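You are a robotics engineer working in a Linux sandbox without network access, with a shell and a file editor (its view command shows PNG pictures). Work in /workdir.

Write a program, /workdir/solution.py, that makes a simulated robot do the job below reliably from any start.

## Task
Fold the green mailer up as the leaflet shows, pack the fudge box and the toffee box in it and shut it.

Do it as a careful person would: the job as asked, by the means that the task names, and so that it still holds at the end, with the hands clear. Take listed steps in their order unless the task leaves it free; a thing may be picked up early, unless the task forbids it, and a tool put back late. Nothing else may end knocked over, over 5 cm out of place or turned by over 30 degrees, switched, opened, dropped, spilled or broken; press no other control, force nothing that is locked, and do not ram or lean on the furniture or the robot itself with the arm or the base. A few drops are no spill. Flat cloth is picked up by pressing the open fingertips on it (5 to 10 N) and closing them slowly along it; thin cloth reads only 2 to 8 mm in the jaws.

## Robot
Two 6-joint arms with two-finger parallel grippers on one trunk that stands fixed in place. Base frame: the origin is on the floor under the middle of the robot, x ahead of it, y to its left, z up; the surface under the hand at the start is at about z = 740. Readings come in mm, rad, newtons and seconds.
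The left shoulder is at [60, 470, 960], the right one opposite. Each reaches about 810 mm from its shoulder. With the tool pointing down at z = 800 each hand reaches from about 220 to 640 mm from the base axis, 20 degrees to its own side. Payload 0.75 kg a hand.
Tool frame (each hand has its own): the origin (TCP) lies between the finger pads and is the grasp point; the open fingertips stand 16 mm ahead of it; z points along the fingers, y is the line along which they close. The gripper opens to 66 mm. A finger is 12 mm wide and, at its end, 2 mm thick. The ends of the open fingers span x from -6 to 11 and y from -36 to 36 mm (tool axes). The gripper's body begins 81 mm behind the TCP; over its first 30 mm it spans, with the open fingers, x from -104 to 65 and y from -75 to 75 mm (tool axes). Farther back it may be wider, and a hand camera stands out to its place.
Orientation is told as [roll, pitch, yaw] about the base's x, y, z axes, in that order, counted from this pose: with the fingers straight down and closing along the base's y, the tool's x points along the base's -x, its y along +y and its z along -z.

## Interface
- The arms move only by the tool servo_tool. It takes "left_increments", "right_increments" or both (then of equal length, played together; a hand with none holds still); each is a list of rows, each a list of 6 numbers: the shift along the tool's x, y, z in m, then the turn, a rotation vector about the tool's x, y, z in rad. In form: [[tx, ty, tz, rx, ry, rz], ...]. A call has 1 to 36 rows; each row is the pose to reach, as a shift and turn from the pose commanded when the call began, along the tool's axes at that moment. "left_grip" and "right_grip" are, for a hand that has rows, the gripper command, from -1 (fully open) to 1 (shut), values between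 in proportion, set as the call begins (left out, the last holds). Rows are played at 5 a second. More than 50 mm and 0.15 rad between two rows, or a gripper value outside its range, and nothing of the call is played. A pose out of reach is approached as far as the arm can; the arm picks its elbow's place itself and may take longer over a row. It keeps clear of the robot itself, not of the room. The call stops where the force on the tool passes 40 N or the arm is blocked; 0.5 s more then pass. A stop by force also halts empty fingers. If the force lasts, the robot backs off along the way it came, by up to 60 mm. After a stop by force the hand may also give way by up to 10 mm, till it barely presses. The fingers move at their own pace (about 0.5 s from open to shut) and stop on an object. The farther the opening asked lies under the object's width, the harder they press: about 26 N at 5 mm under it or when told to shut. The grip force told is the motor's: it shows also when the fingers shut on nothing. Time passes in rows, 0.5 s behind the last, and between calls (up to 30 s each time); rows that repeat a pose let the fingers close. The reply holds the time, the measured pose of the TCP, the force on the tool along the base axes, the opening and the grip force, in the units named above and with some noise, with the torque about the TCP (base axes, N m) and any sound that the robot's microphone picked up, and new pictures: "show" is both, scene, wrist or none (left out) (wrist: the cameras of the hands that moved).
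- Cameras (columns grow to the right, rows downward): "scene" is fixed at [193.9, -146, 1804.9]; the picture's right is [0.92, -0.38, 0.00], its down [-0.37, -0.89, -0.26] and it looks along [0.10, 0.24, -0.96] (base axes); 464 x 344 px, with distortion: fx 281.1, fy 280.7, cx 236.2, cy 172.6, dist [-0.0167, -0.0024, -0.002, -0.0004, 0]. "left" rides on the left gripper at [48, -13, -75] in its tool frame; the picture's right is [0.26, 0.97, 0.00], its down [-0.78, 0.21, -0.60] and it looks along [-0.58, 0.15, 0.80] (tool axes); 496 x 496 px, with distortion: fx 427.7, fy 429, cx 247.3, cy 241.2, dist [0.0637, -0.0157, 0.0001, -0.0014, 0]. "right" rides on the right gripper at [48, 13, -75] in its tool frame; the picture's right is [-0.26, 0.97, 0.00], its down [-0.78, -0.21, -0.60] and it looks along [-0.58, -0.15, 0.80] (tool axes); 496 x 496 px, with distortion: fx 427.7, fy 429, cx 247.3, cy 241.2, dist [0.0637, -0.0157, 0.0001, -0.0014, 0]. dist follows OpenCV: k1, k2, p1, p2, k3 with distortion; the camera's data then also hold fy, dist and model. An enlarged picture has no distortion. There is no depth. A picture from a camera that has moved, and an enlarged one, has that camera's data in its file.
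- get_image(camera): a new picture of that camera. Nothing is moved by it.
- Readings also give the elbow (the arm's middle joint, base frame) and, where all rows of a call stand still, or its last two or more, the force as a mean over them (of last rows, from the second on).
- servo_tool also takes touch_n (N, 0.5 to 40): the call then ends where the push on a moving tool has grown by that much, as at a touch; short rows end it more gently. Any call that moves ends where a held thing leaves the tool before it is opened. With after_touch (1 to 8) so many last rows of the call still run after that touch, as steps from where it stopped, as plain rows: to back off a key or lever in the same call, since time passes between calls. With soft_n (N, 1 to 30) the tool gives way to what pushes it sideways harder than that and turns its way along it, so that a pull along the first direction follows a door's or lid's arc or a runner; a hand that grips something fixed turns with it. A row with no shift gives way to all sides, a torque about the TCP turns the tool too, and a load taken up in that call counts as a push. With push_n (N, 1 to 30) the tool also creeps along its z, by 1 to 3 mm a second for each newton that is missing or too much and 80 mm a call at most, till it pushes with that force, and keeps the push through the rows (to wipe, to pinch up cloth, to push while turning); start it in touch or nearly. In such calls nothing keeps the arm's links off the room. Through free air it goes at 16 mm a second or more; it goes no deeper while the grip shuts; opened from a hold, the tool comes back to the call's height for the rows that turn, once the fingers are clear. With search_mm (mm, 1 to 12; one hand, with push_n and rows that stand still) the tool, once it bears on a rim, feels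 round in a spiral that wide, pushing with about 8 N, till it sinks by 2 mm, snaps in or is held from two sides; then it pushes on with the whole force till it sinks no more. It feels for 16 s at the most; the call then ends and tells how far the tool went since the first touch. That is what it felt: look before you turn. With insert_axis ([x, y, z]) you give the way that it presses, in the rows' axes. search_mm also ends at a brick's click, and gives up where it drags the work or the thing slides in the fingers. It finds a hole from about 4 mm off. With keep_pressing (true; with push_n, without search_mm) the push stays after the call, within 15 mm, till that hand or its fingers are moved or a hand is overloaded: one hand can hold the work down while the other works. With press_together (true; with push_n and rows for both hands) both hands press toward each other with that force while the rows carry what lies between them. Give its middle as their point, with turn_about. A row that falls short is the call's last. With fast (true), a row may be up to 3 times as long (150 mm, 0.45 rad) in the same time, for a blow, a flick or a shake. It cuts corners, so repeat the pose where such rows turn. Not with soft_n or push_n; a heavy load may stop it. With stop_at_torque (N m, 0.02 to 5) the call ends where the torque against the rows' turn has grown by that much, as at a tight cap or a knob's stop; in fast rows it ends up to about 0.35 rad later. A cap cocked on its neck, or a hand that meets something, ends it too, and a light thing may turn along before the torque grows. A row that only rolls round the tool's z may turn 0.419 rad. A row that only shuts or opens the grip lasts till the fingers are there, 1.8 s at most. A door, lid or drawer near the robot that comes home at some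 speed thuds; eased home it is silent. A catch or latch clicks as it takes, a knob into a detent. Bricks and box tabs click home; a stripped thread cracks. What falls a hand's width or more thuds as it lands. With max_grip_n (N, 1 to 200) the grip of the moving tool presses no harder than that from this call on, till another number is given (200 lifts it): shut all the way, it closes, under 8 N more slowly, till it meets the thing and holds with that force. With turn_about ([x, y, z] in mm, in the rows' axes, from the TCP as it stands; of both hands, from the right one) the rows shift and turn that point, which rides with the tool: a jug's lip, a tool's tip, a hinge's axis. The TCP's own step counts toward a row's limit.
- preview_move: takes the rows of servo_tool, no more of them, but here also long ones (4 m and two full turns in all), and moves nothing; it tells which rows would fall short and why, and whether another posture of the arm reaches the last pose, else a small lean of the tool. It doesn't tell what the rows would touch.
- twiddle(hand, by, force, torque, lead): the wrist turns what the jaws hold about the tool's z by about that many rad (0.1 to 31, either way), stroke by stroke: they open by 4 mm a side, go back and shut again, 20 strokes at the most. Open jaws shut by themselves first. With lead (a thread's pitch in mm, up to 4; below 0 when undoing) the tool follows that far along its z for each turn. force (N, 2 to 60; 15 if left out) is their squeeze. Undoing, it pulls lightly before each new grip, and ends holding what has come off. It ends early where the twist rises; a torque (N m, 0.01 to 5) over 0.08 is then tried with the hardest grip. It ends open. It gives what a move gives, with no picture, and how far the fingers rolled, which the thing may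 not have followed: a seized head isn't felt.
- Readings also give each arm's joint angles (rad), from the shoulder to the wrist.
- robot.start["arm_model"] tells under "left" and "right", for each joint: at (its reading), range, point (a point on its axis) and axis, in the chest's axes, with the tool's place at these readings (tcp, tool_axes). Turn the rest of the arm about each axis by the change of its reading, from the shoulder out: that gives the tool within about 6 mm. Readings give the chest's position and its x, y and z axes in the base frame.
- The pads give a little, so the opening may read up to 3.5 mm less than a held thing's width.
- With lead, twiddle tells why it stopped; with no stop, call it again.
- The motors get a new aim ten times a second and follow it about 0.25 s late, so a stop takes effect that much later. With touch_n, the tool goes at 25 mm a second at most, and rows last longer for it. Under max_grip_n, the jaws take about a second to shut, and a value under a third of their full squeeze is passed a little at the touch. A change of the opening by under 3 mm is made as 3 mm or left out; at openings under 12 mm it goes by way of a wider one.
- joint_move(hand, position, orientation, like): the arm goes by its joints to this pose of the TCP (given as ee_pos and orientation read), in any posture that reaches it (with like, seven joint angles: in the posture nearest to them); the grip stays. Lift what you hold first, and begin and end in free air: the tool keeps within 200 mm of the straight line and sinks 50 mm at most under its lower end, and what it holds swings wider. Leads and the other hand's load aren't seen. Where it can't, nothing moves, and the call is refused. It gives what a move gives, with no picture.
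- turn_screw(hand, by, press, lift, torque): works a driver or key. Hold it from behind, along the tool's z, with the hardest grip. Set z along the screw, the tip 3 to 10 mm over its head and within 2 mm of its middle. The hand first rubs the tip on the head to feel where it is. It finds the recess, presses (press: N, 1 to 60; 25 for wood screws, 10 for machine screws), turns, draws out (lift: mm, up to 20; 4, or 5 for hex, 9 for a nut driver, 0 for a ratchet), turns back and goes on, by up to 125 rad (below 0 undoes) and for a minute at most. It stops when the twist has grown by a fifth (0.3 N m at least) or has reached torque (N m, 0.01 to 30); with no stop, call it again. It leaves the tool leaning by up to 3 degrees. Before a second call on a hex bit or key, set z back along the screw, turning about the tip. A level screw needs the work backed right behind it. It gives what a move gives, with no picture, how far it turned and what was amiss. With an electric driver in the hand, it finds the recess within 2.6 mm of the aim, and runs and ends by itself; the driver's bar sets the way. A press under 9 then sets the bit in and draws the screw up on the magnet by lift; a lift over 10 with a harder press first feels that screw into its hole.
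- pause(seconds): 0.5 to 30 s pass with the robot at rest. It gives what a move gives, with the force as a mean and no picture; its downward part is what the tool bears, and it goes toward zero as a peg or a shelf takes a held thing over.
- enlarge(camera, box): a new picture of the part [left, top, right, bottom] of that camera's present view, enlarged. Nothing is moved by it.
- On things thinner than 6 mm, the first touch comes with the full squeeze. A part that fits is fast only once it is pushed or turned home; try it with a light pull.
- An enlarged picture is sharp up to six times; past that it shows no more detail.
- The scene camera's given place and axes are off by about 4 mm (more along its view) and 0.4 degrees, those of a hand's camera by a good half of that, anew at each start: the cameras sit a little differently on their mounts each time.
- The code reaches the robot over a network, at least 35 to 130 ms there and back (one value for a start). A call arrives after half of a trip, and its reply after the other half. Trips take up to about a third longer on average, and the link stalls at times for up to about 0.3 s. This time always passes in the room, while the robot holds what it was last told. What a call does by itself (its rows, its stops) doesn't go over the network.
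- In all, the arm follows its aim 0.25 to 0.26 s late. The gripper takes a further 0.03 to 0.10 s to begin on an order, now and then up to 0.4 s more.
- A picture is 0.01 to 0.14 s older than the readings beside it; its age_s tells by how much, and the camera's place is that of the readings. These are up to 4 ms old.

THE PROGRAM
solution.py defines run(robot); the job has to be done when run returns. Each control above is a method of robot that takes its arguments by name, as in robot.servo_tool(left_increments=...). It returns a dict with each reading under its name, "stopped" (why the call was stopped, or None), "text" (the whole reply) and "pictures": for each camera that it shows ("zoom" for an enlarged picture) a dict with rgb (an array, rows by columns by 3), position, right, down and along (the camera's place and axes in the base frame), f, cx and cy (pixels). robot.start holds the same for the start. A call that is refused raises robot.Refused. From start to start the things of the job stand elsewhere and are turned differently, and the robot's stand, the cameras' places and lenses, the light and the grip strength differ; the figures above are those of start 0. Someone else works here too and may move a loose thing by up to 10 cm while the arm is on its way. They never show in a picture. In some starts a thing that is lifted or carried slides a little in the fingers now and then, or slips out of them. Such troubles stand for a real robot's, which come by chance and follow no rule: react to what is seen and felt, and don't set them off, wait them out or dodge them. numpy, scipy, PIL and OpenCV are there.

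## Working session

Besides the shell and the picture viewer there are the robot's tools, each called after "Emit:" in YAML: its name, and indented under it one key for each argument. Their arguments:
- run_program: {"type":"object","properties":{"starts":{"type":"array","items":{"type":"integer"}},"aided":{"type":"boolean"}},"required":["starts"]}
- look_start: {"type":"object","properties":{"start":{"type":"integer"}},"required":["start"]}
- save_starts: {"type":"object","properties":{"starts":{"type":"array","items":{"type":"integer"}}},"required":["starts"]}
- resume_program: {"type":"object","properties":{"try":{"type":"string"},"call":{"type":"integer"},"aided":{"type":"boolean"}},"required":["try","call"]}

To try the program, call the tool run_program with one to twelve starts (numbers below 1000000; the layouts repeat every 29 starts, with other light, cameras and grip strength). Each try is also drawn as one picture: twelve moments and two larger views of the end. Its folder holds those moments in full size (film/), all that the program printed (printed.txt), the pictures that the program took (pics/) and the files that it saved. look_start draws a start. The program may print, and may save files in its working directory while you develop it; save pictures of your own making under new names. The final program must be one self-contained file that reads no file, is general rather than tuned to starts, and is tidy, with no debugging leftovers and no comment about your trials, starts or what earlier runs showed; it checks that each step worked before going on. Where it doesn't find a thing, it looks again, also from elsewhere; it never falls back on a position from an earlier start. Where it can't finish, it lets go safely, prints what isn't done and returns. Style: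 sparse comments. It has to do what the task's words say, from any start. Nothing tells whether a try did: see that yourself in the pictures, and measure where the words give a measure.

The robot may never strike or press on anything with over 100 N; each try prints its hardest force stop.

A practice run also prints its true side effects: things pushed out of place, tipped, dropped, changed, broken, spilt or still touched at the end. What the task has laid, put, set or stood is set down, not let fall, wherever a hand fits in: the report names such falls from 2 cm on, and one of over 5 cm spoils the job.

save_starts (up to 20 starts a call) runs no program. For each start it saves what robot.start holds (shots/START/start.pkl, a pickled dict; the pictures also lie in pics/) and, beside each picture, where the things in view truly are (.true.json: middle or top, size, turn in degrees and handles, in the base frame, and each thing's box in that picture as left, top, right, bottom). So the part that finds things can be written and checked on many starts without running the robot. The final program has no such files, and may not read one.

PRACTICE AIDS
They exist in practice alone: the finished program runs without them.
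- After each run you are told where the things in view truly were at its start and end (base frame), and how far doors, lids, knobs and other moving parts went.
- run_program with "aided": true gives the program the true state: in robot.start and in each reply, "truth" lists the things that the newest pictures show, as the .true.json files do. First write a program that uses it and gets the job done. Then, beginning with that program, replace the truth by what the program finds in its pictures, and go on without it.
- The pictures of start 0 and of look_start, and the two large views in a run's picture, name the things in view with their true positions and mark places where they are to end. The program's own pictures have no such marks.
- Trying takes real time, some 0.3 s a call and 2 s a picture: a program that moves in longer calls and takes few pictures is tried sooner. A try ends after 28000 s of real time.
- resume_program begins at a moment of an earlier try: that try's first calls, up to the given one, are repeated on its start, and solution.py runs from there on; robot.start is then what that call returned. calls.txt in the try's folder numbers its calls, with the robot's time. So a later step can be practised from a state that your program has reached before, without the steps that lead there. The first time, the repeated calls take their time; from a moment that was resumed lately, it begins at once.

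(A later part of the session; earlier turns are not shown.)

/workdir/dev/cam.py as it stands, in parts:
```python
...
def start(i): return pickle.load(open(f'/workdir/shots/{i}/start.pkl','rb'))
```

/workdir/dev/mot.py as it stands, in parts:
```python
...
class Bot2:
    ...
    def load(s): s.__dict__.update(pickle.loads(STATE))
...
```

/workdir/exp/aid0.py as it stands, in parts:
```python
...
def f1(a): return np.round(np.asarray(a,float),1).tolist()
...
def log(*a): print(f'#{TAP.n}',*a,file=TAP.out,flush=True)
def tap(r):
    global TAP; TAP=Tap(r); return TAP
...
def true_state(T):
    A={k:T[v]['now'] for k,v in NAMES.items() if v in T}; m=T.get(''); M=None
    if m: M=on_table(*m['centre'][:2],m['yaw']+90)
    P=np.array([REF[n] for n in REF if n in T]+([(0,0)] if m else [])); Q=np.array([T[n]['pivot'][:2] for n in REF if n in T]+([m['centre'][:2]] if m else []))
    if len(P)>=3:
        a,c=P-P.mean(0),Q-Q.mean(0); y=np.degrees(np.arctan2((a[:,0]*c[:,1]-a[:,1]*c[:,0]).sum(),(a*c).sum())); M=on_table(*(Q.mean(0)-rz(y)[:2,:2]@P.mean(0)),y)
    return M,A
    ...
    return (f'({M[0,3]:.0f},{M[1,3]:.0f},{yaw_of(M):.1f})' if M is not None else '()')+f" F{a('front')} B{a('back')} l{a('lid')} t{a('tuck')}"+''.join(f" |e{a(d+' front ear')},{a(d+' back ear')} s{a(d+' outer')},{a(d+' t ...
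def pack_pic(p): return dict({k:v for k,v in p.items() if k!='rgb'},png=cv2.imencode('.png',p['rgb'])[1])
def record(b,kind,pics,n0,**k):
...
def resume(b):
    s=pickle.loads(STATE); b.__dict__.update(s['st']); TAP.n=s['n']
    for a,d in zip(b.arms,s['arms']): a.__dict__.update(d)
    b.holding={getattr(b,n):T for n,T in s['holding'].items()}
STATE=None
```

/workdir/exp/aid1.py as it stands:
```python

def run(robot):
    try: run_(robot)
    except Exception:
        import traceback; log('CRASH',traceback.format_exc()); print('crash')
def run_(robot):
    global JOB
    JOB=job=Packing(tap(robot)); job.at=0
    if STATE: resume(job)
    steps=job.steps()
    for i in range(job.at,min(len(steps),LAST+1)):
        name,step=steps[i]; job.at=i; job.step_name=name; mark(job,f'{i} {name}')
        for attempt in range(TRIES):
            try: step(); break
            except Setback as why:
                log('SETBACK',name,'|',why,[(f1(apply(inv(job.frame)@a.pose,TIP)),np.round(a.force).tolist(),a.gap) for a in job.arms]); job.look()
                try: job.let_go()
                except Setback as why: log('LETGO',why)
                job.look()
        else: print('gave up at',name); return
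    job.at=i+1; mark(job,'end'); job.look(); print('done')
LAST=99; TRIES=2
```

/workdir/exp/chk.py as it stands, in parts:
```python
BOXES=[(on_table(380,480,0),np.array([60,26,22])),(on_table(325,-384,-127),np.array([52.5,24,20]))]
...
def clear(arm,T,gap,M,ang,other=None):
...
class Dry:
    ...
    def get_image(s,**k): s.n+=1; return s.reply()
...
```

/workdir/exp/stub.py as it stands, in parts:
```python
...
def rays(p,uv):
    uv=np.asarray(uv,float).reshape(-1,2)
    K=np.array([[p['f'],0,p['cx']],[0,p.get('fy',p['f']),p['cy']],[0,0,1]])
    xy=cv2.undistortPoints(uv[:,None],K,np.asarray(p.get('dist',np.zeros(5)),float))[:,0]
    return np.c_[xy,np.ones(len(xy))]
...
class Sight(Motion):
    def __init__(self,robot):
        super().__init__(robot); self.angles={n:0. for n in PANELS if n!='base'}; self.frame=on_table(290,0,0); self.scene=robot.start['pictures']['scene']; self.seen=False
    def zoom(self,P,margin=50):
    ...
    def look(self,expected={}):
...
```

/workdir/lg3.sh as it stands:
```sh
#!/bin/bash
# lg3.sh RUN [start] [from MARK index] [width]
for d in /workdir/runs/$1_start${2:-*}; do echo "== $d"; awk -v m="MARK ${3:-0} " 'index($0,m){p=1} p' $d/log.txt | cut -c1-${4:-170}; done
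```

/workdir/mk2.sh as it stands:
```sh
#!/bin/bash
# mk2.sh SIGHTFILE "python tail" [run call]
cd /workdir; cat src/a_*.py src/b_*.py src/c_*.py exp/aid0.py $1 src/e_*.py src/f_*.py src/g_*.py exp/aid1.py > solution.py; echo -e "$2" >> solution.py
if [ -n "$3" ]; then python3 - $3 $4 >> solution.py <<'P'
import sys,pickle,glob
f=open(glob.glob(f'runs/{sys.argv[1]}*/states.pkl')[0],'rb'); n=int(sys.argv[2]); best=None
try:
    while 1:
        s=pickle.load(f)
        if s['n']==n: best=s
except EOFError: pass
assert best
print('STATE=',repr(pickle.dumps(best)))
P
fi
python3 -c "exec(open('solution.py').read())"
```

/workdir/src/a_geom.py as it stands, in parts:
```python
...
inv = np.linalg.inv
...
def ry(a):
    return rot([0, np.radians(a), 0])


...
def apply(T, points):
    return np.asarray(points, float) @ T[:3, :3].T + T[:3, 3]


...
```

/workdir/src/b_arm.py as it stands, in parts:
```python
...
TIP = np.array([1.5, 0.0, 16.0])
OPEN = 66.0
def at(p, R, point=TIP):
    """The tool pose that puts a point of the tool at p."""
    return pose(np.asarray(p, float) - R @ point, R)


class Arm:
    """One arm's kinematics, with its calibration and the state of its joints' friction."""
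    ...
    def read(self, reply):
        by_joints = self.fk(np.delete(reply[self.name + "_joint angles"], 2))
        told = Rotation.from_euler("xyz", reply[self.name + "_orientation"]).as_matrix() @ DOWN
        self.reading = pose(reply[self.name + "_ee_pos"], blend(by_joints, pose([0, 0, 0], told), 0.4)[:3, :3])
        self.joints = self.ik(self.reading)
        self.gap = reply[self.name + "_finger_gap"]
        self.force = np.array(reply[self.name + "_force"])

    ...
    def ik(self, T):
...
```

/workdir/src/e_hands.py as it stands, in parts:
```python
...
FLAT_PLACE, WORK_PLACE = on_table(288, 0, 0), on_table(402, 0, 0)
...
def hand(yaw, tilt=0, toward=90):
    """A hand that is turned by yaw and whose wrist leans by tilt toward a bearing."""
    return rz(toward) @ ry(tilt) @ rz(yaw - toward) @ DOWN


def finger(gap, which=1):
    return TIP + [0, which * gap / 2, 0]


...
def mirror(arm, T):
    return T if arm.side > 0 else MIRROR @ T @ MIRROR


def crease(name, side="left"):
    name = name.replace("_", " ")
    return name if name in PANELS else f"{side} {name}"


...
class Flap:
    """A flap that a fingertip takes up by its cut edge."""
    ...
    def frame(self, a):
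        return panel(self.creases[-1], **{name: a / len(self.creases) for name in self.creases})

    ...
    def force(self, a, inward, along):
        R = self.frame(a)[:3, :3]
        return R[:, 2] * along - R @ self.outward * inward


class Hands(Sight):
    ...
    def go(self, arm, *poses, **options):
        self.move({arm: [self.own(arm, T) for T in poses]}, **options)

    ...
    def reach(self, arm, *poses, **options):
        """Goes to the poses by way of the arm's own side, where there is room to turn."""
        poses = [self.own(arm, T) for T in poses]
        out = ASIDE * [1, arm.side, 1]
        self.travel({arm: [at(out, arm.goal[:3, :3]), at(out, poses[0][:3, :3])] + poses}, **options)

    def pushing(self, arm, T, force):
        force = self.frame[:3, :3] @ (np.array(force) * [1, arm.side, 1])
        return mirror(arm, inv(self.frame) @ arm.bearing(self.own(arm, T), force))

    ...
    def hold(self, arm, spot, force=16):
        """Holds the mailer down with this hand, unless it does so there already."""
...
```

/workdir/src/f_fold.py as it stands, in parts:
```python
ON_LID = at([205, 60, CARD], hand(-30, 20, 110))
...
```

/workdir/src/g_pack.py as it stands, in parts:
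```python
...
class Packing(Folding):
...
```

```bash
cd /workdir; for s in 0 18; do tail -12 runs/063_start$s/log.txt | cut -c1-200; done; ./lg3.sh 063 9 1; ./lg3.sh 063 15 1
```

```text
    ~~~~~~~~~~~~~~^^
  File "solution.py", line 422, in calibrate
    pic=self.reply['pictures'][a.name]; V.append((i,a.joints,inv(a.reading)@camT(pic),edge_rays(pic,250)))
                                                                                      ~~~~~~~~~^^^^^^^^^
  File "solution.py", line 387, in edge_rays
    return rays(p,np.c_[x,y][::k])
  File "solution.py", line 374, in rays
    xy=cv2.undistortPoints(uv[:,None],K,np.asarray(p.get('dist',np.zeros(5)),float))[:,0]
       ~~~~~~~~~~~~~~~~~~~^^^^^^^^^^^^^^^^^^^^^^^^^^^^^^^^^^^^^^^^^^^^^^^^^^^^^^^^^^
cv2.error: OpenCV(4.12.0) /io/opencv/modules/calib3d/src/undistort.dispatch.cpp:347: error: (-215:Assertion failed) CV_IS_MAT(_src) && CV_IS_MAT(_dst) && (_src->rows == 1 || _src->cols == 1) && (_dst-


    ~~~~~~~~~~~~~~^^
  File "solution.py", line 422, in calibrate
    pic=self.reply['pictures'][a.name]; V.append((i,a.joints,inv(a.reading)@camT(pic),edge_rays(pic,250)))
                                                                                      ~~~~~~~~~^^^^^^^^^
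  File "solution.py", line 387, in edge_rays
    return rays(p,np.c_[x,y][::k])
  File "solution.py", line 374, in rays
    xy=cv2.undistortPoints(uv[:,None],K,np.asarray(p.get('dist',np.zeros(5)),float))[:,0]
       ~~~~~~~~~~~~~~~~~~~^^^^^^^^^^^^^^^^^^^^^^^^^^^^^^^^^^^^^^^^^^^^^^^^^^^^^^^^^^
cv2.error: OpenCV(4.12.0) /io/opencv/modules/calib3d/src/undistort.dispatch.cpp:347: error: (-215:Assertion failed) CV_IS_MAT(_src) && CV_IS_MAT(_dst) && (_src->rows == 1 || _src->cols == 1) && (_dst-


== /workdir/runs/063_start9
#116 MARK 1 the back wall t 139 Fmax [16.0, 28.0]
#120    (293,0,-3.1) F- B0 l0 t0 |e-,0 s0,0,0 w0 |e-,0 s0,0,- w0
#132    (295,2,-4.0) F- B0 l0 t0 |e-,0 s0,0,0 w6 |e-,0 s0,0,- w0
#139    (295,2,-4.0) F- B0 l0 t0 |e-,0 s0,0,0 w34 |e-,0 s0,0,- w0
#145    (294,2,-3.9) F0 B0 l0 t0 |e-,0 s0,-,- w34 |e0,0 s0,0,0 w-
#157    (292,4,-2.4) F0 B57 l7 t0 |e-,0 s0,-,- w0 |e0,0 s0,0,0 w-
#161    (397,5,-0.9) F1 B56 l8 t0 |e-,0 s0,-,- w0 |e0,0 s0,0,0 w-
#170    (393,5,0.3) F- B91 l5 t0 |e-,-5 s0,0,0 w-1 |e0,- s0,0,0 w-
#174    (393,5,0.3) F1 B90 l5 t0 |e-,-5 s0,0,- w-1 |e0,- s0,0,- w0
#178 >> the right forearm leant on something, up to 10 N
#179 >> the right forearm leant on something, up to 10 N
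#188    (391,4,3.2) F- B- l7 t-1 |e-,-5 s0,0,0 w1 |e0,- s1,0,0 w0
#188 MARK 2 the front wall t 263 Fmax [21.0, 24.0]
#193    (391,4,3.1) F13 B85 l7 t-1 |e0,- s0,-,- w- |e0,-4 s1,0,0 w0
#203    (391,4,2.9) F45 B84 l7 t- |e0,- s0,-,- w1 |e0,-4 s0,0,0 w0
#209    (391,4,2.9) F45 B84 l7 t-1 |e0,- s0,-,- w- |e0,-4 s0,0,0 w0
#220    (392,5,2.8) F85 B84 l6 t- |e-4,- s0,-,- w1 |e-4,-4 s0,0,0 w0
#221 MARK 3 the left back ear t 326 Fmax [11.0, 20.0]
#228    (392,5,2.9) F85 B84 l6 t-1 |e-,- s-,0,0 w1 |e-4,-4 s0,0,- w0
#239    (392,5,2.6) F85 B76 l- t- |e-4,86 s0,0,0 w1 |e-4,-4 s0,0,- w-
#239 MARK 4 the left front ear t 367 Fmax [11.0, 23.0]
#250    (392,5,2.6) F85 B76 l6 t- |e88,86 s0,0,- w1 |e-4,-4 s0,0,- w-
#250 MARK 5 the right back ear t 397 Fmax [13.0, 20.0]
#258    (392,4,2.9) F85 B76 l6 t- |e88,86 s0,0,0 w1 |e-4,- s-,0,0 w-
#269    (391,6,2.6) F85 B74 l- t- |e88,86 s0,0,- w- |e-4,86 s0,0,0 w0
#269 MARK 6 the right front ear t 444 Fmax [21.0, 14.0]
#280    (390,6,2.6) F84 B74 l6 t- |e88,86 s0,0,- w- |e87,86 s0,0,- w0
#280 MARK 7 leaning the lid back t 474 Fmax [19.0, 11.0]
#297    (438,22,-21.6) F84 B84 l-1 t- |e88,86 s-,-,- w1 |e87,70 s0,0,0 w0
#297 SETBACK leaning the lid back | the lid does not lean back [([-108.1, 69.3, 149.9], [5.0, -6.0, -3.0], 0.0), ([6.5, -129.9, 95.5], [5.0, 8.0, -3.0], 19.9)]
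#300    (438,22,-21.6) F84 B84 l-1 t- |e88,86 s-,-,- w1 |e87,70 s0,0,0 w0
#314    (438,22,-21.3) F84 B- l- t- |e88,86 s0,0,0 w- |e87,70 s0,0,0 w0
#320    (438,22,-21.3) F84 B84 l-1 t-1 |e88,86 s0,0,0 w1 |e-,- s-,-,0 w0
#340    (485,8,-45.6) F84 B84 l-1 t-1 |e88,86 s-,-,- w- |e87,70 s0,0,0 w0
#340 SETBACK leaning the lid back | the lid does not lean back [([-112.2, 77.3, 148.9], [8.0, -6.0, -2.0], 0.0), ([15.3, -129.7, 100.6], [0.0, -1.0, -6.0], 19.9)]
#343    (485,8,-45.6) F84 B84 l-1 t-1 |e88,86 s-,-,- w- |e87,70 s0,0,0 w0
#357    (485,8,-45.4) F84 B84 l-1 t-1 |e88,- s0,-,- w- |e87,70 s0,0,0 w0
== /workdir/runs/063_start15
#93 MARK 1 the back wall t 111 Fmax [19.0, 27.0]
#97    (288,-1,2.7) F- B0 l0 t0 |e-,0 s0,0,0 w0 |e-,0 s0,0,- w0
#109    (290,-1,2.4) F- B0 l0 t0 |e-,0 s0,0,0 w0 |e-,0 s0,0,- w0
#116    (290,-1,2.1) F- B0 l0 t0 |e-,0 s0,0,0 w2 |e-,0 s0,0,- w0
#116 SETBACK the back wall | the wing stays flat [([210.9, 136.5, 71.6], [12.0, -9.0, -2.0], 65.7), ([204.9, -60.8, 6.6], [3.0, 4.0, 20.0], 0.0)]
#119    (290,-1,2.1) F- B0 l0 t0 |e-,0 s0,0,0 w2 |e-,0 s0,0,- w0
#133    (290,-1,1.9) F- B- l- t- |e0,0 s0,0,0 w2 |e0,0 s0,0,0 w0
#137    (290,-1,1.8) F- B0 l0 t0 |e-,0 s0,0,0 w2 |e-,0 s0,0,- w0
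#149    (291,-0,1.3) F- B0 l0 t0 |e-,0 s0,0,0 w6 |e-,0 s0,0,- w0
#156    (291,0,1.1) F- B0 l0 t0 |e-,0 s0,0,0 w34 |e-,0 s0,0,- w0
#162    (290,0,1.2) F0 B0 l0 t0 |e-,0 s0,-,- w34 |e0,0 s0,0,0 w-
#175    (289,1,2.1) F1 B59 l6 t0 |e-,0 s0,-,- w0 |e0,0 s0,0,0 w-
#179    (396,4,-1.5) F1 B57 l7 t0 |e-,0 s0,-,- w1 |e0,0 s0,0,0 w-
#188    (390,4,-0.2) F- B89 l7 t0 |e-,-1 s0,0,0 w-1 |e0,- s0,0,0 w-
#192    (391,4,-0.5) F1 B- l7 t0 |e-,-1 s0,0,0 w-1 |e0,- s0,0,- w0
#196 >> the right forearm leant on something, up to 12 N
#197 >> the right forearm leant on something, up to 12 N
#206    (389,3,2.1) F- B- l7 t- |e-,-1 s0,0,0 w1 |e0,-1 s0,0,0 w0
#206 MARK 2 the front wall t 280 Fmax [20.0, 26.0]
#211    (389,3,2.1) F14 B84 l7 t-1 |e0,- s0,-,- w- |e0,-1 s0,0,0 w0
#221    (389,4,2.4) F44 B84 l7 t- |e0,- s0,-,- w1 |e0,-1 s0,0,0 w0
#227    (390,4,2.3) F44 B84 l7 t-1 |e0,- s0,-,- w- |e0,-1 s0,0,0 w0
#238    (390,4,2.1) F85 B84 l7 t- |e-4,- s0,-,- w1 |e-4,-1 s0,0,0 w0
#239 MARK 3 the left back ear t 341 Fmax [12.0, 22.0]
#246    (390,4,2.0) F85 B84 l7 t-1 |e-,- s-,0,0 w1 |e-4,-1 s0,0,- w0
#257    (390,3,2.1) F85 B75 l- t- |e-4,85 s0,0,0 w1 |e-4,-1 s0,0,- w-
#257 MARK 4 the left front ear t 382 Fmax [10.0, 21.0]
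#268    (390,3,2.1) F85 B75 l7 t- |e88,85 s0,0,- w1 |e-4,-1 s0,0,- w-
#268 MARK 5 the right back ear t 411 Fmax [12.0, 21.0]
#276    (391,3,2.3) F85 B75 l7 t- |e88,85 s0,0,0 w1 |e-4,- s-,0,0 w-
#287    (390,4,2.3) F85 B74 l- t- |e88,85 s0,0,- w- |e-4,87 s0,0,0 w0
#287 MARK 6 the right front ear t 457 Fmax [18.0, 12.0]
#298    (388,3,2.1) F84 B74 l7 t- |e88,85 s0,0,- w- |e88,87 s0,0,- w0
#298 MARK 7 leaning the lid back t 486 Fmax [16.0, 11.0]
#315    (436,20,-22.1) F84 B83 l-1 t- |e88,85 s-,-,- w1 |e88,70 s0,0,0 w0
#315 SETBACK leaning the lid back | the lid does not lean back [([-108.9, 67.1, 151.6], [4.0, -6.0, -3.0], 0.0), ([5.5, -132.3, 97.2], [5.0, 7.0, -4.0], 19.8)]
#318    (436,20,-22.1) F84 B83 l-1 t- |e88,85 s-,-,- w1 |e88,70 s0,0,0 w0
#332    (436,20,-22.3) F84 B- l- t- |e88,85 s0,0,0 w- |e88,70 s0,0,0 w0
#338    (436,20,-22.3) F84 B83 l-1 t-1 |e88,85 s0,0,0 w1 |e-,- s-,-,0 w0
#358    (482,6,-46.4) F84 B83 l-1 t-1 |e88,- s-,-,- w1 |e87,70 s0,0,0 w0
#358 SETBACK leaning the lid back | the lid does not lean back [([-111.4, 78.6, 151.6], [7.0, -5.0, -2.0], 0.0), ([16.5, -127.5, 101.5], [-0.0, 0.0, -4.0], 19.8)]
#361    (482,6,-46.4) F84 B83 l-1 t-1 |e88,- s-,-,- w1 |e87,70 s0,0,0 w0
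#375    (482,6,-46.4) F84 B83 l-1 t-1 |e88,- s0,-,- w- |e87,70 s0,0,0 w0
```

```bash
cd /workdir && cat > exp/kit.py <<'P'
import sys,glob,pickle,functools
for f in sorted(glob.glob('/workdir/src/[abc]_*.py')): exec(open(f).read())
from scipy.spatial import cKDTree
SW=BOXES; exec(open('/workdir/exp/chk.py').read()); BOXES=[]
hand_points=functools.lru_cache(None)(hand_points)
class Sight(Motion): pass
for f in sorted(glob.glob('/workdir/src/[ef]_*.py')): exec(compile(open(f).read(),f,'exec'))
_st=pickle.load(open('/workdir/shots/11/start.pkl','rb')); L,R=Arm('left',_st),Arm('right',_st)
LIM=np.array([(-3,3),(-1.85,1.25),(0.3,3.05),(-3.1,3.1),(.3,2.2),(-3.1,3.1)])
def A(**k): return {crease(n):v for n,v in k.items()}
def both(**k): return {crease(n,s):v for n,v in k.items() for s in('left','right')}
def score(arm,T,ang,gap=0,touch=(),other=None,M=WORK_PLACE):
    W=M@mirror(arm,T); q=arm.ik(W); d=clear(arm,W,gap,M,ang,other)
    d={k:v for k,v in d.items() if not(k[0]=='finger' and k[1] in touch)}
    m=np.minimum(q-LIM[:,0],LIM[:,1]-q)*100; d['joint',f'q{m.argmin()}']=m.min()
    k=min(d,key=d.get); return d[k],k,q
def tree(arm,T,gap=0,M=WORK_PLACE): return cKDTree(apply(M@mirror(arm,T),np.vstack(list(hand_points(arm.side,gap).values()))))
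def show(arm,T,ang,tag='',**k):
    s,key,q=score(arm,T,ang,**k); print(tag,round(s),key,np.round(np.degrees(q)).astype(int).tolist())
def search(f,lo,hi,n=150,keep=3,seed=0,polish=60):
    rng=np.random.default_rng(seed); lo,hi=np.array(lo,float),np.array(hi,float)
    X=rng.uniform(lo,hi,(n,len(lo))); S=np.array([f(x)[0] for x in X]); out=[]
    for i in np.argsort(-S)[:keep]:
        x,s=X[i],S[i]
        for j in range(polish):
            y=np.clip(x+rng.normal(size=len(x))*(hi-lo)*.08*(1-j/polish*.8),lo,hi); t=f(y)[0]
            if t>s: x,s=y,t
        print(np.round(x).astype(int).tolist(),round(s,1),f(x)[1]); out.append(x)
    return out
def worst(it): return min(it,key=lambda r:r[0])[:2]
P
cat > /tmp/t.py <<'P'
exec(open('/workdir/exp/kit.py').read())
ang=both(front=85,back=86,lid=7,front_ear=87,back_ear=87)
for yaw,u,lean in ((-180,0,0),(-180,0,-8),(-180,0,8)):
  for v,z,t in ((205,88,52),(150,92,50),(117,92,45),(104,81,40),(101,70,35),(80,73,28),(60,72,20),(47,69,13),(44,55,0)):
    show(L,at([u,v,z],hand(yaw,t)@ry(lean),finger(66,1)),ang,f'{yaw} {lean} {v} {t}',gap=66)
P
python3 /tmp/t.py; grep -h "MARK\|heard\| B " runs/047*/log.txt | cut -c1-170 | tail -12;  grep -h "MARK\|heard\| B " runs/051*/log.txt | cut -c1-170 | head -30
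```

```text
-180 0 205 52 32 ('finger', 'left inner') [12, 29, 121, 78, 52, 129]
-180 0 150 50 37 ('finger', 'left inner') [21, 29, 117, 80, 46, 136]
-180 0 117 45 34 ('finger', 'left front ear') [27, 29, 113, 73, 41, 148]
-180 0 104 40 23 ('cam', 'left wing') [31, 29, 110, 65, 37, 158]
-180 0 101 35 14 ('finger', 'left front ear') [33, 30, 107, 56, 36, 167]
-180 0 80 28 7 ('cam', 'left wing') [37, 31, 101, 38, 37, -172]
-180 0 60 20 7 ('cam', 'left wing') [42, 33, 93, 22, 43, -153]
-180 0 47 13 3 ('finger', 'left back ear') [45, 36, 85, 12, 50, -142]
-180 0 44 0 2 ('finger', 'left back ear') [49, 43, 72, 0, 65, -131]
-180 -8 205 52 31 ('finger', 'left inner') [12, 32, 114, 68, 59, 137]
-180 -8 150 50 37 ('finger', 'left inner') [20, 32, 110, 69, 54, 145]
-180 -8 117 45 26 ('finger', 'left wing') [26, 32, 106, 64, 50, 156]
-180 -8 104 40 18 ('cam', 'left wing') [29, 33, 103, 58, 48, 164]
-180 -8 101 35 10 ('joint', 'q5') [31, 34, 101, 51, 46, 172]
-180 -8 80 28 0 ('cam', 'left wing') [35, 34, 94, 38, 48, -172]
-180 -8 60 20 0 ('cam', 'left wing') [40, 37, 86, 26, 54, -157]
-180 -8 47 13 0 ('cam', 'lid') [43, 40, 78, 17, 60, -147]
-180 -8 44 0 0 ('body', 'tuck') [47, 47, 64, 6, 74, -135]
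-180 8 205 52 31 ('finger', 'left inner') [14, 26, 127, 91, 46, 118]
-180 8 150 50 37 ('finger', 'left inner') [24, 26, 123, 94, 40, 124]
-180 8 117 45 27 ('joint', 'q4') [30, 26, 119, 88, 33, 136]
-180 8 104 40 18 ('joint', 'q4') [33, 27, 116, 78, 28, 147]
-180 8 101 35 13 ('joint', 'q4') [35, 27, 113, 66, 25, 159]
-180 8 80 28 13 ('joint', 'q5') [40, 28, 107, 39, 25, -170]
-180 8 60 20 13 ('finger', 'left front ear') [45, 30, 99, 16, 32, -146]
-180 8 47 13 3 ('finger', 'left front ear') [48, 33, 91, 4, 41, -134]
-180 8 44 0 3 ('finger', 'left front ear') [52, 40, 79, -8, 57, -124]
#265 MARK  t 416.6
#266 >> heard: click, click
#279 MARK  t 425.3
#340 free ([400.0, 5.0, 741.0], -3.0, 0) F 88 B 88 lid -22 tk - |L fe 88 be 86 w 30,39,12 wg 10 |R fe - be - w 90,81,98 wg 0
#340 MARK  t 497.3
#358 MARK  t 526.7
#363 >> heard: click, click
#371 done ([400.0, 4.0, 741.0], -3.0, 0) F 89 B 89 lid -22 tk 0 |L fe 90 be - w 90,81,98 wg 11 |R fe - be - w 90,81,98 wg 0
#371 MARK  t 536.5
```

```bash
cd /workdir && grep " 1 " runs/063_start15/trace.txt | head -48 | cut -c1-150; echo; grep " 1 pry\| 1 press" runs/063_start9/trace.txt | head -12 | cut -c1-150; grep "cal " runs/063_start{9,15}/log.txt
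```

```text
#94 1 reach:4<hold:9 r [194,-91,87] F[-9,-7,0] g0.0 
#98 1 press_down:2<hold:11 r [205,-61,8] F[-10,-9,5] g0.0 
#99 1 press_down:3<hold:11 r [206,-59,7] F[-8,-7,11] g0.0 
#100 1 press_down:4<hold:11 r [206,-60,7] F[11,11,21] g0.0 
#101 1 reach:4<back_wall:12 l [210,148,56] F[-9,6,0] g65.7 r [206,-60,7] F[2,3,18] g0.0 
#102 1 pry:7<back_wall:13 l [210,130,13] F[-9,6,3] g65.7 r [206,-60,7] F[1,3,19] g0.0 
#103 1 pry:8<back_wall:13 l [212,126,4] F[-10,10,2] g66.0 r [206,-60,7] F[2,3,20] g0.0 
#104 1 pry:10<back_wall:13 l [214,124,6] F[-2,12,-4] g66.0 r [207,-61,7] F[3,3,23] g0.0 
#105 1 pry:12<back_wall:13 l [205,106,33] F[0,1,-4] g65.7 r [207,-62,7] F[4,3,21] g0.0 
#106 1 pry:18<back_wall:13 l [211,146,41] F[11,-8,-3] g65.7 r [207,-62,7] F[5,4,22] g0.0 
#110 1 pry:7<back_wall:15 l [211,130,13] F[-9,6,2] g65.7 r [205,-61,7] F[5,5,21] g0.0 
#111 1 pry:8<back_wall:15 l [211,125,4] F[-11,10,2] g66.0 r [205,-61,7] F[4,4,21] g0.0 
#112 1 pry:12<back_wall:15 l [206,80,51] F[-11,10,2] g65.7 r [205,-62,7] F[4,4,21] g0.0 
#113 1 pry:18<back_wall:15 l [212,136,72] F[12,-9,-2] g65.7 r [205,-62,7] F[3,4,20] g0.0 
#120 1 let_go:6 l [210,136,72] F[3,-2,-4] g65.7 
#121 1 let_go:7 l [209,137,89] F[2,-1,-4] g65.7 
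#122 1 let_go:6 l [209,136,91] F[2,-2,-4] g65.7 
#123 1 let_go:7 l [209,143,136] F[-1,0,-5] g65.7 
#124 1 let_go:10 l [209,143,137] F[12,-8,-2] g65.7 
#125 1 let_go:6 r [208,-60,12] F[4,3,-3] g0.0 
#126 1 let_go:7 r [207,-66,25] F[11,9,-5] g0.0 
#127 1 let_go:6 r [207,-68,25] F[5,5,-4] g0.0 
#128 1 let_go:7 r [202,-82,67] F[10,8,-4] g0.0 
#129 1 let_go:10 r [202,-82,133] F[-1,0,-5] g0.0 
#130 1 stand_aside:3<let_go:11 l [79,247,145] F[5,-5,-2] g65.7 r [61,-252,144] F[-7,-4,-1] g0.0 
#134 1 reach:4<hold:9 r [194,-91,87] F[-9,-7,0] g0.0 
#138 1 press_down:2<hold:11 r [206,-61,7] F[-9,-8,4] g0.0 
#139 1 press_down:3<hold:11 r [208,-59,7] F[2,-1,12] g0.0 
#140 1 press_down:4<hold:11 r [208,-60,7] F[9,6,18] g0.0 
#141 1 reach:4<back_wall:12 l [210,148,54] F[-9,6,2] g65.7 r [208,-60,7] F[7,7,20] g0.0 
#142 1 pry:7<back_wall:13 l [210,130,12] F[-9,7,2] g65.7 r [208,-60,7] F[8,6,18] g0.0 
#143 1 pry:8<back_wall:13 l [212,127,3] F[-12,12,2] g66.0 r [208,-60,7] F[6,5,21] g0.0 
#144 1 pry:10<back_wall:13 l [214,124,5] F[7,6,-5] g66.0 r [208,-61,7] F[1,0,24] g0.0 
#145 1 pry:12<back_wall:13 l [204,105,34] F[-2,1,-5] g65.7 r [208,-62,7] F[3,0,22] g0.0 
#146 1 pry:18<back_wall:13 l [211,145,41] F[11,-7,-4] g65.7 r [208,-62,7] F[2,1,20] g0.0 
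#150 1 pry:7<back_wall:15 l [211,131,12] F[-9,7,2] g65.7 r [207,-61,7] F[2,1,22] g0.0 
#151 1 pry:8<back_wall:15 l [211,125,4] F[-10,10,3] g66.0 r [207,-61,7] F[2,0,22] g0.0 
#152 1 pry:12<back_wall:15 l [209,84,51] F[-10,12,1] g66.0 r [207,-61,7] F[2,1,23] g0.0 
#153 1 pry:18<back_wall:15 l [212,136,72] F[11,-8,-3] g65.7 r [207,-61,7] F[2,0,22] g0.0 
#157 1 lift_off:3<hold:6 r [210,-60,17] F[7,5,-4] g0.0 
#158 1 lift_off:4<hold:6 r [196,-92,109] F[9,8,-2] g0.0 
#159 1 hold:7<back_wall:21 r [-16,-86,89] F[6,8,-3] g0.0 
#163 1 press_down:2<hold:11 r [-43,-77,7] F[2,2,2] g0.0 
#164 1 press_down:3<hold:11 r [-44,-77,4] F[0,-4,15] g0.0 
#165 1 press_down:4<hold:11 r [-44,-77,4] F[2,4,20] g0.0 
#166 1 back_wall:23 l [227,161,57] F[-10,2,2] g39.6 r [-44,-77,4] F[0,3,18] g0.0 
#167 1 back_wall:23 l [231,158,55] F[-11,4,3] g39.6 r [-44,-77,4] F[0,2,20] g0.0 
#168 1 settle:4<back_wall:24 l [232,157,56] F[-1,0,-4] g39.6 r [-44,-77,4] F[1,2,20] g0.0 

#121 1 press_down:2<hold:11 r [205,-62,7] F[-10,-7,3] g0.0 
#122 1 press_down:3<hold:11 r [207,-58,6] F[-10,-9,8] g0.0 
#123 1 press_down:4<hold:11 r [207,-59,5] F[5,4,17] g0.0 
#125 1 pry:7<back_wall:13 l [210,128,14] F[-10,7,4] g65.9 r [207,-59,5] F[6,5,17] g0.0 
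#126 1 pry:8<back_wall:13 l [213,127,6] F[-14,14,6] g65.9 r [207,-59,5] F[4,3,19] g0.0 
#127 1 pry:10<back_wall:13 l [216,124,9] F[2,10,-3] g65.9 r [207,-60,5] F[4,2,22] g0.0 
#128 1 pry:12<back_wall:13 l [215,119,30] F[3,7,-5] g65.9 r [207,-61,5] F[6,3,23] g0.0 
#129 1 pry:18<back_wall:13 l [210,146,39] F[13,-10,-4] g65.9 r [207,-61,5] F[7,3,20] g0.0 
#133 1 pry:7<back_wall:15 l [211,130,10] F[-10,8,3] g65.9 r [206,-59,5] F[6,5,20] g0.0 
#134 1 pry:8<back_wall:15 l [214,125,6] F[-14,12,5] g65.9 r [206,-59,5] F[7,5,19] g0.0 
#135 1 pry:12<back_wall:15 l [208,82,51] F[-13,14,1] g65.9 r [206,-59,5] F[6,4,20] g0.0 
#136 1 pry:18<back_wall:15 l [211,136,71] F[13,-11,-1] g65.9 r [206,-59,5] F[6,2,20] g0.0 
runs/063_start9/log.txt:#13 cal [0.0, -0.1, 0.1] [-0.5, 0.1, -0.6, 0.8, 2.1, 1.9] [0.8, 0.1, -0.1, -1.7, -0.0, -0.9] 0.45
runs/063_start9/log.txt:#116 cal [-0.1, -0.0, 0.3] [-0.5, 0.0, -0.5, 0.8, 2.1, 2.0] [0.8, 0.1, -0.1, -1.7, -0.2, -1.0] 0.41
runs/063_start15/log.txt:#13 cal [-0.2, -0.3, 0.2] [-1.2, 0.3, -0.2, 2.5, 1.4, -1.7] [0.3, -0.1, -0.1, -0.4, 0.6, 1.4] 0.45
runs/063_start15/log.txt:#93 cal [-0.1, -0.6, 0.0] [-1.2, 0.2, -0.1, 2.5, 1.2, -1.8] [0.2, -0.1, -0.2, -0.4, 0.6, 1.4] 0.51
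```

```bash
cd /workdir && python3 - <<'P'
s=open('exp/stub.py').read()
s=s.replace("    return rays(p,np.c_[x,y][::k])","    return rays(p,np.c_[x,y][::k]) if len(x) else []")
open('exp/stub.py','w').write(s)
s=open('exp/aid0.py').read()
s=s.replace("def pack_pic","""def peek(tag,arm,*names,pt=None):
    n0=TAP.n; TAP.get_image(camera=arm.name); M,A=true_state({n:y for n,y in TAP.T.items() if y['n']>n0})
    if any(crease(n,arm.name) not in A for n in names): TAP.get_image(camera='scene'); M,A=true_state({n:y for n,y in TAP.T.items() if y['n']>n0})
    log(tag,f1(apply(mirror(arm,inv(JOB.frame)@arm.pose),TIP if pt is None else pt)),np.round(arm.force).astype(int).tolist(),*[A.get(crease(n,arm.name)) for n in names])
def begin(robot):
    global JOB
    JOB=job=Packing(tap(robot)); job.at=0
    if STATE: resume(job)
    return job
def pack_pic""")
open('exp/aid0.py','w').write(s)
P
cat > exp/y1.py <<'P'
def run_(robot):
    b=begin(robot); arm=b.left
    b.hold(b.right,ON_LID,18)
    wing=Flap(["wing"],(212,156.4),(0,1))
    b.reach(arm,wing.touch(0,0,25,50),gap=OPEN)
    for inward,tilt,down,along in ((8,8,0,2),(8,8,3,2),(12,8,3,2),(8,20,3,2),(12,20,3,2),(12,32,3,2),(16,14,3,2),(12,2,3,2),(8,8,0,2)):
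        def touch(a,off=0,up=0):
            F=wing.frame(a); p=apply(F,wing.edge)+F[:3,:3]@wing.outward*off; p[2]=max(p[2],0)+up
            return at(p,hand(0,tilt),finger(OPEN))
        def push(a,d=0): return b.pushing(arm,touch(a),wing.force(a,inward,along*min(1,a/12))-[0,0,d])
        b.go(arm,touch(0,14,20),touch(0,9,7)); b.go(arm,touch(0,5),touch(0,-.5),step=3)
        b.go(arm,push(0,down),step=4); peek(f'{inward},{tilt},{down} pre',arm,'wing',pt=finger(OPEN))
        b.go(arm,push(1.5),push(3),push(6),step=4); peek('   6',arm,'wing',pt=finger(OPEN))
        b.go(arm,push(9),push(13),step=7); peek('   13',arm,'wing',pt=finger(OPEN))
        b.go(arm,touch(8,10),touch(0,20,25),step=15); b.look()
P
./mk2.sh exp/stub.py "$(cat exp/y1.py)" 063_start15 93
```

```text
(no output)
```

Emit:
resume_program:
  try: "063_start15"
  call: 93
  aided: true

```text
start 15: the program ran to its end; ended at 111 s after 0 calls; force stops 0; side effects: none; picture: runs/064_start15/film.png
truly, at the start (base frame, mm): green mailer middle [296.0, -104.0, 741.0], turned -68.0 degrees; fudge box middle [388.0, 326.0, 751.0], turned -117.0 degrees; green mailer inside top [300.0, -102.0, 743.0], turned -68.0 degrees; toffee box middle [436.0, -494.0, 750.0], turned 154.0 degrees; green mailer left outer wall middle [244.0, 29.0, 741.0], turned to 0.0 degrees (shut 90.0, open 0.0); green mailer left back ear middle [340.0, 58.0, 741.0], turned to 0.0 degrees (shut 90.0, open 0.0); green mailer left wall top middle [230.0, 64.0, 741.0], turned to 0.0 degrees (shut 90.0, open 0.0); green mailer right inner wall middle [376.0, -307.0, 741.0], turned to 0.0 degrees (shut 90.0, open 0.0); green mailer left inner wall middle [216.0, 99.0, 741.0], turned to 0.0 degrees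 (shut 90.0, open 0.0); green mailer right wall top middle [363.0, -272.0, 741.0], turned to 0.0 degrees (shut 90.0, open 0.0); green mailer right outer wall middle [349.0, -237.0, 741.0], turned to 0.0 degrees (shut 90.0, open 0.0); green mailer back wall middle [391.0, -67.0, 741.0], turned to -0.0 degrees (shut 90.0, open 0.0); green mailer left front ear middle [154.0, -15.0, 741.0], turned to -0.0 degrees (shut 90.0, open 0.0); green mailer left lid wing middle [439.0, 85.0, 741.0], turned to 0.0 degrees (shut 90.0, open 0.0); green mailer right back ear middle [439.0, -193.0, 741.0], turned to 0.0 degrees (shut 90.0, open 0.0); green mailer right front ear middle [253.0, -266.0, 741.0], turned to -0.0 degrees (shut 90.0, open 0.0)
truly, at the end (base frame, mm): green mailer middle [288.0, -1.0, 742.0], turned -87.0 degrees; fudge box middle [389.0, 445.0, 751.0], turned 180.0 degrees; green mailer inside top [292.0, -1.0, 743.0], turned -87.0 degrees; toffee box middle [436.0, -494.0, 750.0], turned 154.0 degrees; green mailer right lid wing middle [495.0, -115.0, 742.0], turned to 0.0 degrees (shut 90.0, open 0.0); green mailer left lid wing middle [484.0, 131.0, 742.0], turned to 0.0 degrees (shut 90.0, open 0.0); green mailer right back ear middle [394.0, -132.0, 742.0], turned to 0.0 degrees (shut 90.0, open 0.0); green mailer left back ear middle [381.0, 138.0, 742.0], turned to 0.0 degrees (shut 90.0, open 0.0); green mailer lid middle [488.0, 8.0, 741.0], turned to -0.0 degrees (shut 90.0, open 0.0); green mailer back wall middle [389.0, 3.0, 742.0], turned to 0.0 degrees (shut 90.0, open 0.0); green mailer right outer wall middle [294.0, -144.0, 741.0], turned to -0.0 degrees (shut 90.0, open 0.0); green mailer left outer wall middle [281.0, 142.0, 742.0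], turned to -0.0 degrees (shut 90.0, open 0.0); green mailer right inner wall middle [298.0, -219.0, 742.0], turned to 0.0 degrees (shut 90.0, open 0.0); green mailer left wall top middle [280.0, 179.0, 742.0], turned to 0.3 degrees (shut 90.0, open 0.0); green mailer tuck flap middle [584.0, 12.0, 742.0], turned to 0.0 degrees (shut 90.0, open 0.0); green mailer left inner wall middle [278.0, 217.0, 742.0], turned to 0.0 degrees (shut 90.0, open 0.0)
truly, parts that move: green mailer left outer wall turns from 90 (shut) to 0 (open) degrees: 0 at the start, 0 to 0 on the way, -0 at the end; green mailer left back ear turns from 90 (shut) to 0 (open) degrees: 0 at the start, 0 to 0 on the way, 0 at the end; green mailer left wall top turns from 90 (shut) to 0 (open) degrees: 0 at the start, 0 to 0.3 on the way, 0.3 at the end; green mailer right inner wall turns from 90 (shut) to 0 (open) degrees: 0 at the start, 0 to 0 on the way, 0 at the end; green mailer left inner wall turns from 90 (shut) to 0 (open) degrees: 0 at the start, 0 to 0 on the way, 0 at the end; green mailer right wall top turns from 90 (shut) to 0 (open) degrees: 0 at the start, 0 to 0.4 on the way, 0.4 at the end; green mailer right outer wall turns from 90 (shut) to 0 (open) degrees: 0 at the start, 0 to 0 on the way, -0 at the end; green mailer back wall turns from 90 (shut) to 0 (open) degrees: -0 at the start, -0 to -0 on the way, 0 at the end
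crash
```

```bash
cd /workdir && cut -c1-100 $(ls -d runs/* | tail -1)/log.txt
```

```text
#0 CRASH Traceback (most recent call last):
  File "solution.py", line 1135, in run
    try: run_(robot)
         ~~~~^^^^^^^
  File "solution.py", line 1156, in run_
    b=begin(robot); arm=b.left
  File "solution.py", line 351, in begin
    JOB=job=Packing(tap(robot)); job.at=0
            ~~~~~~~^^^^^^^^^^^^
  File "solution.py", line 520, in __init__
    super().__init__(robot)
    ~~~~~~~~~~~~~~~~^^^^^^^
  File "solution.py", line 404, in __init__
    super().__init__(robot); self.angles={n:0. for n in PANELS if n!='base'}; self.frame=on_table(29
                                                                                                    
KeyError: 'scene'
```

```bash
cd /workdir && sed -i "s/self.scene=robot.start\['pictures'\]\['scene'\]/self.scene=robot.start.get('pictures',{}).get('scene')/" exp/stub.py && ./mk2.sh exp/stub.py "$(cat exp/y1.py)" 063_start15 93
```

```text
(no output)
```

Emit:
resume_program:
  try: "063_start15"
  call: 93
  aided: true

```text
start 15: the program ran to its end; ended at 203 s after 116 calls; force stops 0; side effects: xmas box lid is still touched; picture: runs/065_start15/film.png
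truly, at the start (base frame, mm): green mailer middle [296.0, -104.0, 741.0], turned -68.0 degrees; fudge box middle [388.0, 326.0, 751.0], turned -117.0 degrees; green mailer inside top [300.0, -102.0, 743.0], turned -68.0 degrees; toffee box middle [436.0, -494.0, 750.0], turned 154.0 degrees; green mailer left outer wall middle [244.0, 29.0, 741.0], turned to 0.0 degrees (shut 90.0, open 0.0); green mailer left back ear middle [340.0, 58.0, 741.0], turned to 0.0 degrees (shut 90.0, open 0.0); green mailer left wall top middle [230.0, 64.0, 741.0], turned to 0.0 degrees (shut 90.0, open 0.0); green mailer right inner wall middle [376.0, -307.0, 741.0], turned to 0.0 degrees (shut 90.0, open 0.0); green mailer left inner wall middle [216.0, 99.0, 741.0], turned to 0.0 degrees (shut 90.0, open 0.0); green mailer right wall top middle [363.0, -272.0, 741.0], turned to 0.0 degrees (shut 90.0, open 0.0); green mailer right outer wall middle [349.0, -237.0, 741.0], turned to 0.0 degrees (shut 90.0, open 0.0); green mailer back wall middle [391.0, -67.0, 741.0], turned to -0.0 degrees (shut 90.0, open 0.0); green mailer left front ear middle [154.0, -15.0, 741.0], turned to -0.0 degrees (shut 90.0, open 0.0); green mailer left lid wing middle [439.0, 85.0, 741.0], turned to 0.0 degrees (shut 90.0, open 0.0); green mailer right back ear middle [439.0, -193.0, 741.0], turned to 0.0 degrees (shut 90.0, open 0.0); green mailer right front ear middle [253.0, -266.0, 741.0], turned to -0.0 degrees (shut 90.0, open 0.0)
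truly, at the end (base frame, mm): green mailer middle [293.0, 0.0, 742.0], turned -89.0 degrees; fudge box middle [389.0, 445.0, 751.0], turned 180.0 degrees; green mailer inside top [297.0, 0.0, 743.0], turned -89.0 degrees; toffee box middle [436.0, -494.0, 750.0], turned 154.0 degrees; green mailer left lid wing middle [494.0, 125.0, 743.0], turned to 2.9 degrees (shut 90.0, open 0.0); green mailer right lid wing middle [496.0, -121.0, 742.0], turned to 0.1 degrees (shut 90.0, open 0.0); green mailer lid middle [494.0, 2.0, 741.0], turned to 0.0 degrees (shut 90.0, open 0.0); green mailer tuck flap middle [590.0, 3.0, 742.0], turned to 0.0 degrees (shut 90.0, open 0.0); green mailer left back ear middle [392.0, 136.0, 742.0], turned to 0.0 degrees (shut 90.0, open 0.0); green mailer back wall middle [395.0, 1.0, 742.0], turned to -0.0 degrees (shut 90.0, open 0.0); green mailer right back ear middle [394.0, -134.0, 742.0], turned to 0.0 degrees (shut 90.0, open 0.0); green mailer left outer wall middle [292.0, 143.0, 742.0], turned to 0.0 degrees (shut 90.0, open 0.0); green mailer right outer wall middle [295.0, -143.0, 742.0], turned to 0.0 degrees (shut 90.0, open 0.0); green mailer left wall top middle [292.0, 181.0, 742.0], turned to 0.3 degrees (shut 90.0, open 0.0); green mailer left inner wall middle [292.0, 218.0, 742.0], turned to 0.0 degrees (shut 90.0, open 0.0); green mailer right wall top middle [295.0, -181.0, 742.0], turned to 0.4 degrees (shut 90.0, open 0.0)
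truly, parts that move: green mailer left outer wall turns from 90 (shut) to 0 (open) degrees: 0 at the start, 0 to 0 on the way, 0 at the end; green mailer left back ear turns from 90 (shut) to 0 (open) degrees: 0 at the start, 0 to 0 on the way, 0 at the end; green mailer left wall top turns from 90 (shut) to 0 (open) degrees: 0 at the start, 0 to 0.3 on the way, 0.3 at the end; green mailer right inner wall turns from 90 (shut) to 0 (open) degrees: 0 at the start, 0 to 0 on the way, 0 at the end; green mailer left inner wall turns from 90 (shut) to 0 (open) degrees: 0 at the start, 0 to 0 on the way, 0 at the end; green mailer right wall top turns from 90 (shut) to 0 (open) degrees: 0 at the start, 0 to 0.4 on the way, 0.4 at the end; green mailer right outer wall turns from 90 (shut) to 0 (open) degrees: 0 at the start, 0 to 0 on the way, 0 at the end; green mailer back wall turns from 90 (shut) to 0 (open) degrees: -0 at the start, -0 to -0 on the way, -0 at the end
```

```bash
cd /workdir && cut -c1-100 $(ls -d runs/* | tail -1)/log.txt
```

```text
#97    (288,-1,2.7) F- B0 l0 t0 |e-,0 s0,0,0 w0 |e-,0 s0,0,- w0
#105 8,8,0 pre [206.3, 139.4, 6.2] [1, 0, -4] 0.0
#107    6 [206.3, 139.1, 12.8] [-2, 1, -5] 0.0
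#109    13 [206.0, 138.5, 18.7] [0, 1, -5] 0.0
#113    (289,-1,2.6) F- B0 l0 t0 |e-,0 s0,0,0 w0 |e-,0 s0,0,- w0
#117 8,8,3 pre [212.5, 152.1, 0.7] [-2, 8, 10] -0.0
#119    6 [205.5, 138.0, 12.8] [5, -4, -5] 0.0
#121    13 [205.1, 138.7, 19.2] [-1, 1, -5] 0.0
#125    (289,-1,2.6) F- B0 l0 t0 |e-,0 s0,0,0 w0 |e-,0 s0,0,- w0
#129 12,8,3 pre [201.8, 133.5, 1.2] [-3, 3, 2] 0.0
#131    6 [203.5, 131.8, 14.2] [2, -1, -5] 0.0
#133    13 [203.3, 131.1, 21.3] [3, -2, -6] 0.0
#137    (289,-1,2.6) F- B0 l0 t0 |e-,0 s0,0,0 w0 |e-,0 s0,0,- w0
#141 8,20,3 pre [204.2, 142.9, 1.4] [-8, 7, 3] -0.0
#143    6 [205.6, 139.6, 12.7] [6, -2, -4] 0.0
#145    13 [205.7, 139.1, 18.6] [-1, 0, -5] 0.0
#149    (289,-1,2.6) F- B0 l0 t0 |e-,0 s0,0,0 w0 |e-,0 s0,0,- w0
#153 12,20,3 pre [200.6, 135.0, 1.8] [-5, 3, 3] 0.0
#155    6 [202.8, 134.2, 13.5] [2, -1, -5] 0.0
#157    13 [201.5, 133.0, 19.3] [0, 0, -6] 0.0
#161    (289,-1,2.6) F- B0 l0 t0 |e-,0 s0,0,0 w0 |e-,0 s0,0,- w0
#165 12,32,3 pre [213.5, 156.0, 1.1] [-4, 17, 9] -0.0
#167    6 [202.8, 133.5, 13.6] [2, -1, -5] 0.0
#169    13 [200.4, 134.1, 18.4] [0, -1, -5] 0.0
#173    (290,-1,2.3) F- B0 l0 t0 |e-,0 s0,0,0 w0 |e-,0 s0,0,- w0
#177 16,14,3 pre [214.9, 154.6, 0.0] [12, 11, -5] 0.9
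#179    6 [215.2, 153.3, 8.7] [7, 12, -4] 9.7
#181    13 [199.6, 128.2, 20.5] [-2, 0, -5] 1.2
#185    (292,-2,1.4) F- B0 l0 t0 |e-,0 s0,0,0 w1 |e-,0 s0,0,- w0
#189 12,2,3 pre [212.5, 157.8, -1.4] [-7, 21, 6] -0.0
#191    6 [213.4, 156.8, 6.7] [1, 14, -3] 7.5
#193    13 [214.2, 154.5, 16.3] [1, 13, -3] 17.0
#197    (293,-1,0.8) F- B0 l0 t0 |e-,0 s0,0,0 w2 |e-,0 s0,0,- w0
#201 8,8,0 pre [212.7, 157.8, -0.2] [-2, 13, -4] 1.5
#203    6 [213.3, 157.1, 6.9] [4, 8, -4] 8.4
#205    13 [213.6, 155.3, 14.7] [1, 11, -5] 16.1
#209    (293,0,0.3) F- B0 l0 t0 |e-,0 s0,0,0 w3 |e-,0 s0,0,- w0
```

```bash
cd /workdir && cat > exp/y1.py <<'P'
def run_(robot):
    b=begin(robot); arm=b.left
    b.hold(b.right,ON_LID,18)
    wing=Flap(["wing"],(212,156.4),(0,1))
    b.reach(arm,wing.touch(0,0,25,50),gap=OPEN)
    for inward,tilt,down,over,err in ((9,4,3,4,0),(9,7,3,4,0),(9,4,3,4,3),(9,4,3,4,-3),(6,4,3,4,0),(12,4,3,4,0),(9,4,5,4,0),(9,4,2,6,0),(9,12,3,4,0)):
        shift=np.zeros(3)
        def touch(a,off=0,up=0):
            F=wing.frame(a); p=apply(F,wing.edge)+F[:3,:3]@wing.outward*off; p[2]=max(p[2],0)+up
            return at(p+shift+[0,err,0],hand(0,tilt),finger(OPEN))
        def push(a,d=0): return b.pushing(arm,touch(a),wing.force(a,inward,2*min(1,a/12))-[0,0,d])
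        b.go(arm,touch(0,14,20),touch(0,8,7)); b.go(arm,touch(0,8,-2),step=4)
        b.go(arm,*[b.pushing(arm,touch(0,o),[0,-down*.8,-down]) for o in (7,4,1,-over/2,-over)],step=4,rest=1); peek(f'{inward},{tilt},{down},{over},{err} slid',arm,'wing',pt=finger(OPEN))
        shift=apply(inv(b.frame)@arm.pose,finger(OPEN))-apply(touch(0),finger(OPEN))
        b.go(arm,push(0,3),push(0),step=4); peek('   pre',arm,'wing',pt=finger(OPEN))
        b.go(arm,push(3),push(6),push(9),step=4); peek('   9',arm,'wing',pt=finger(OPEN))
        b.go(arm,touch(6,10),touch(0,20,25),step=15); b.look()
P
./mk2.sh exp/stub.py "$(cat exp/y1.py)" 063_start15 93
```

```text
(no output)
```

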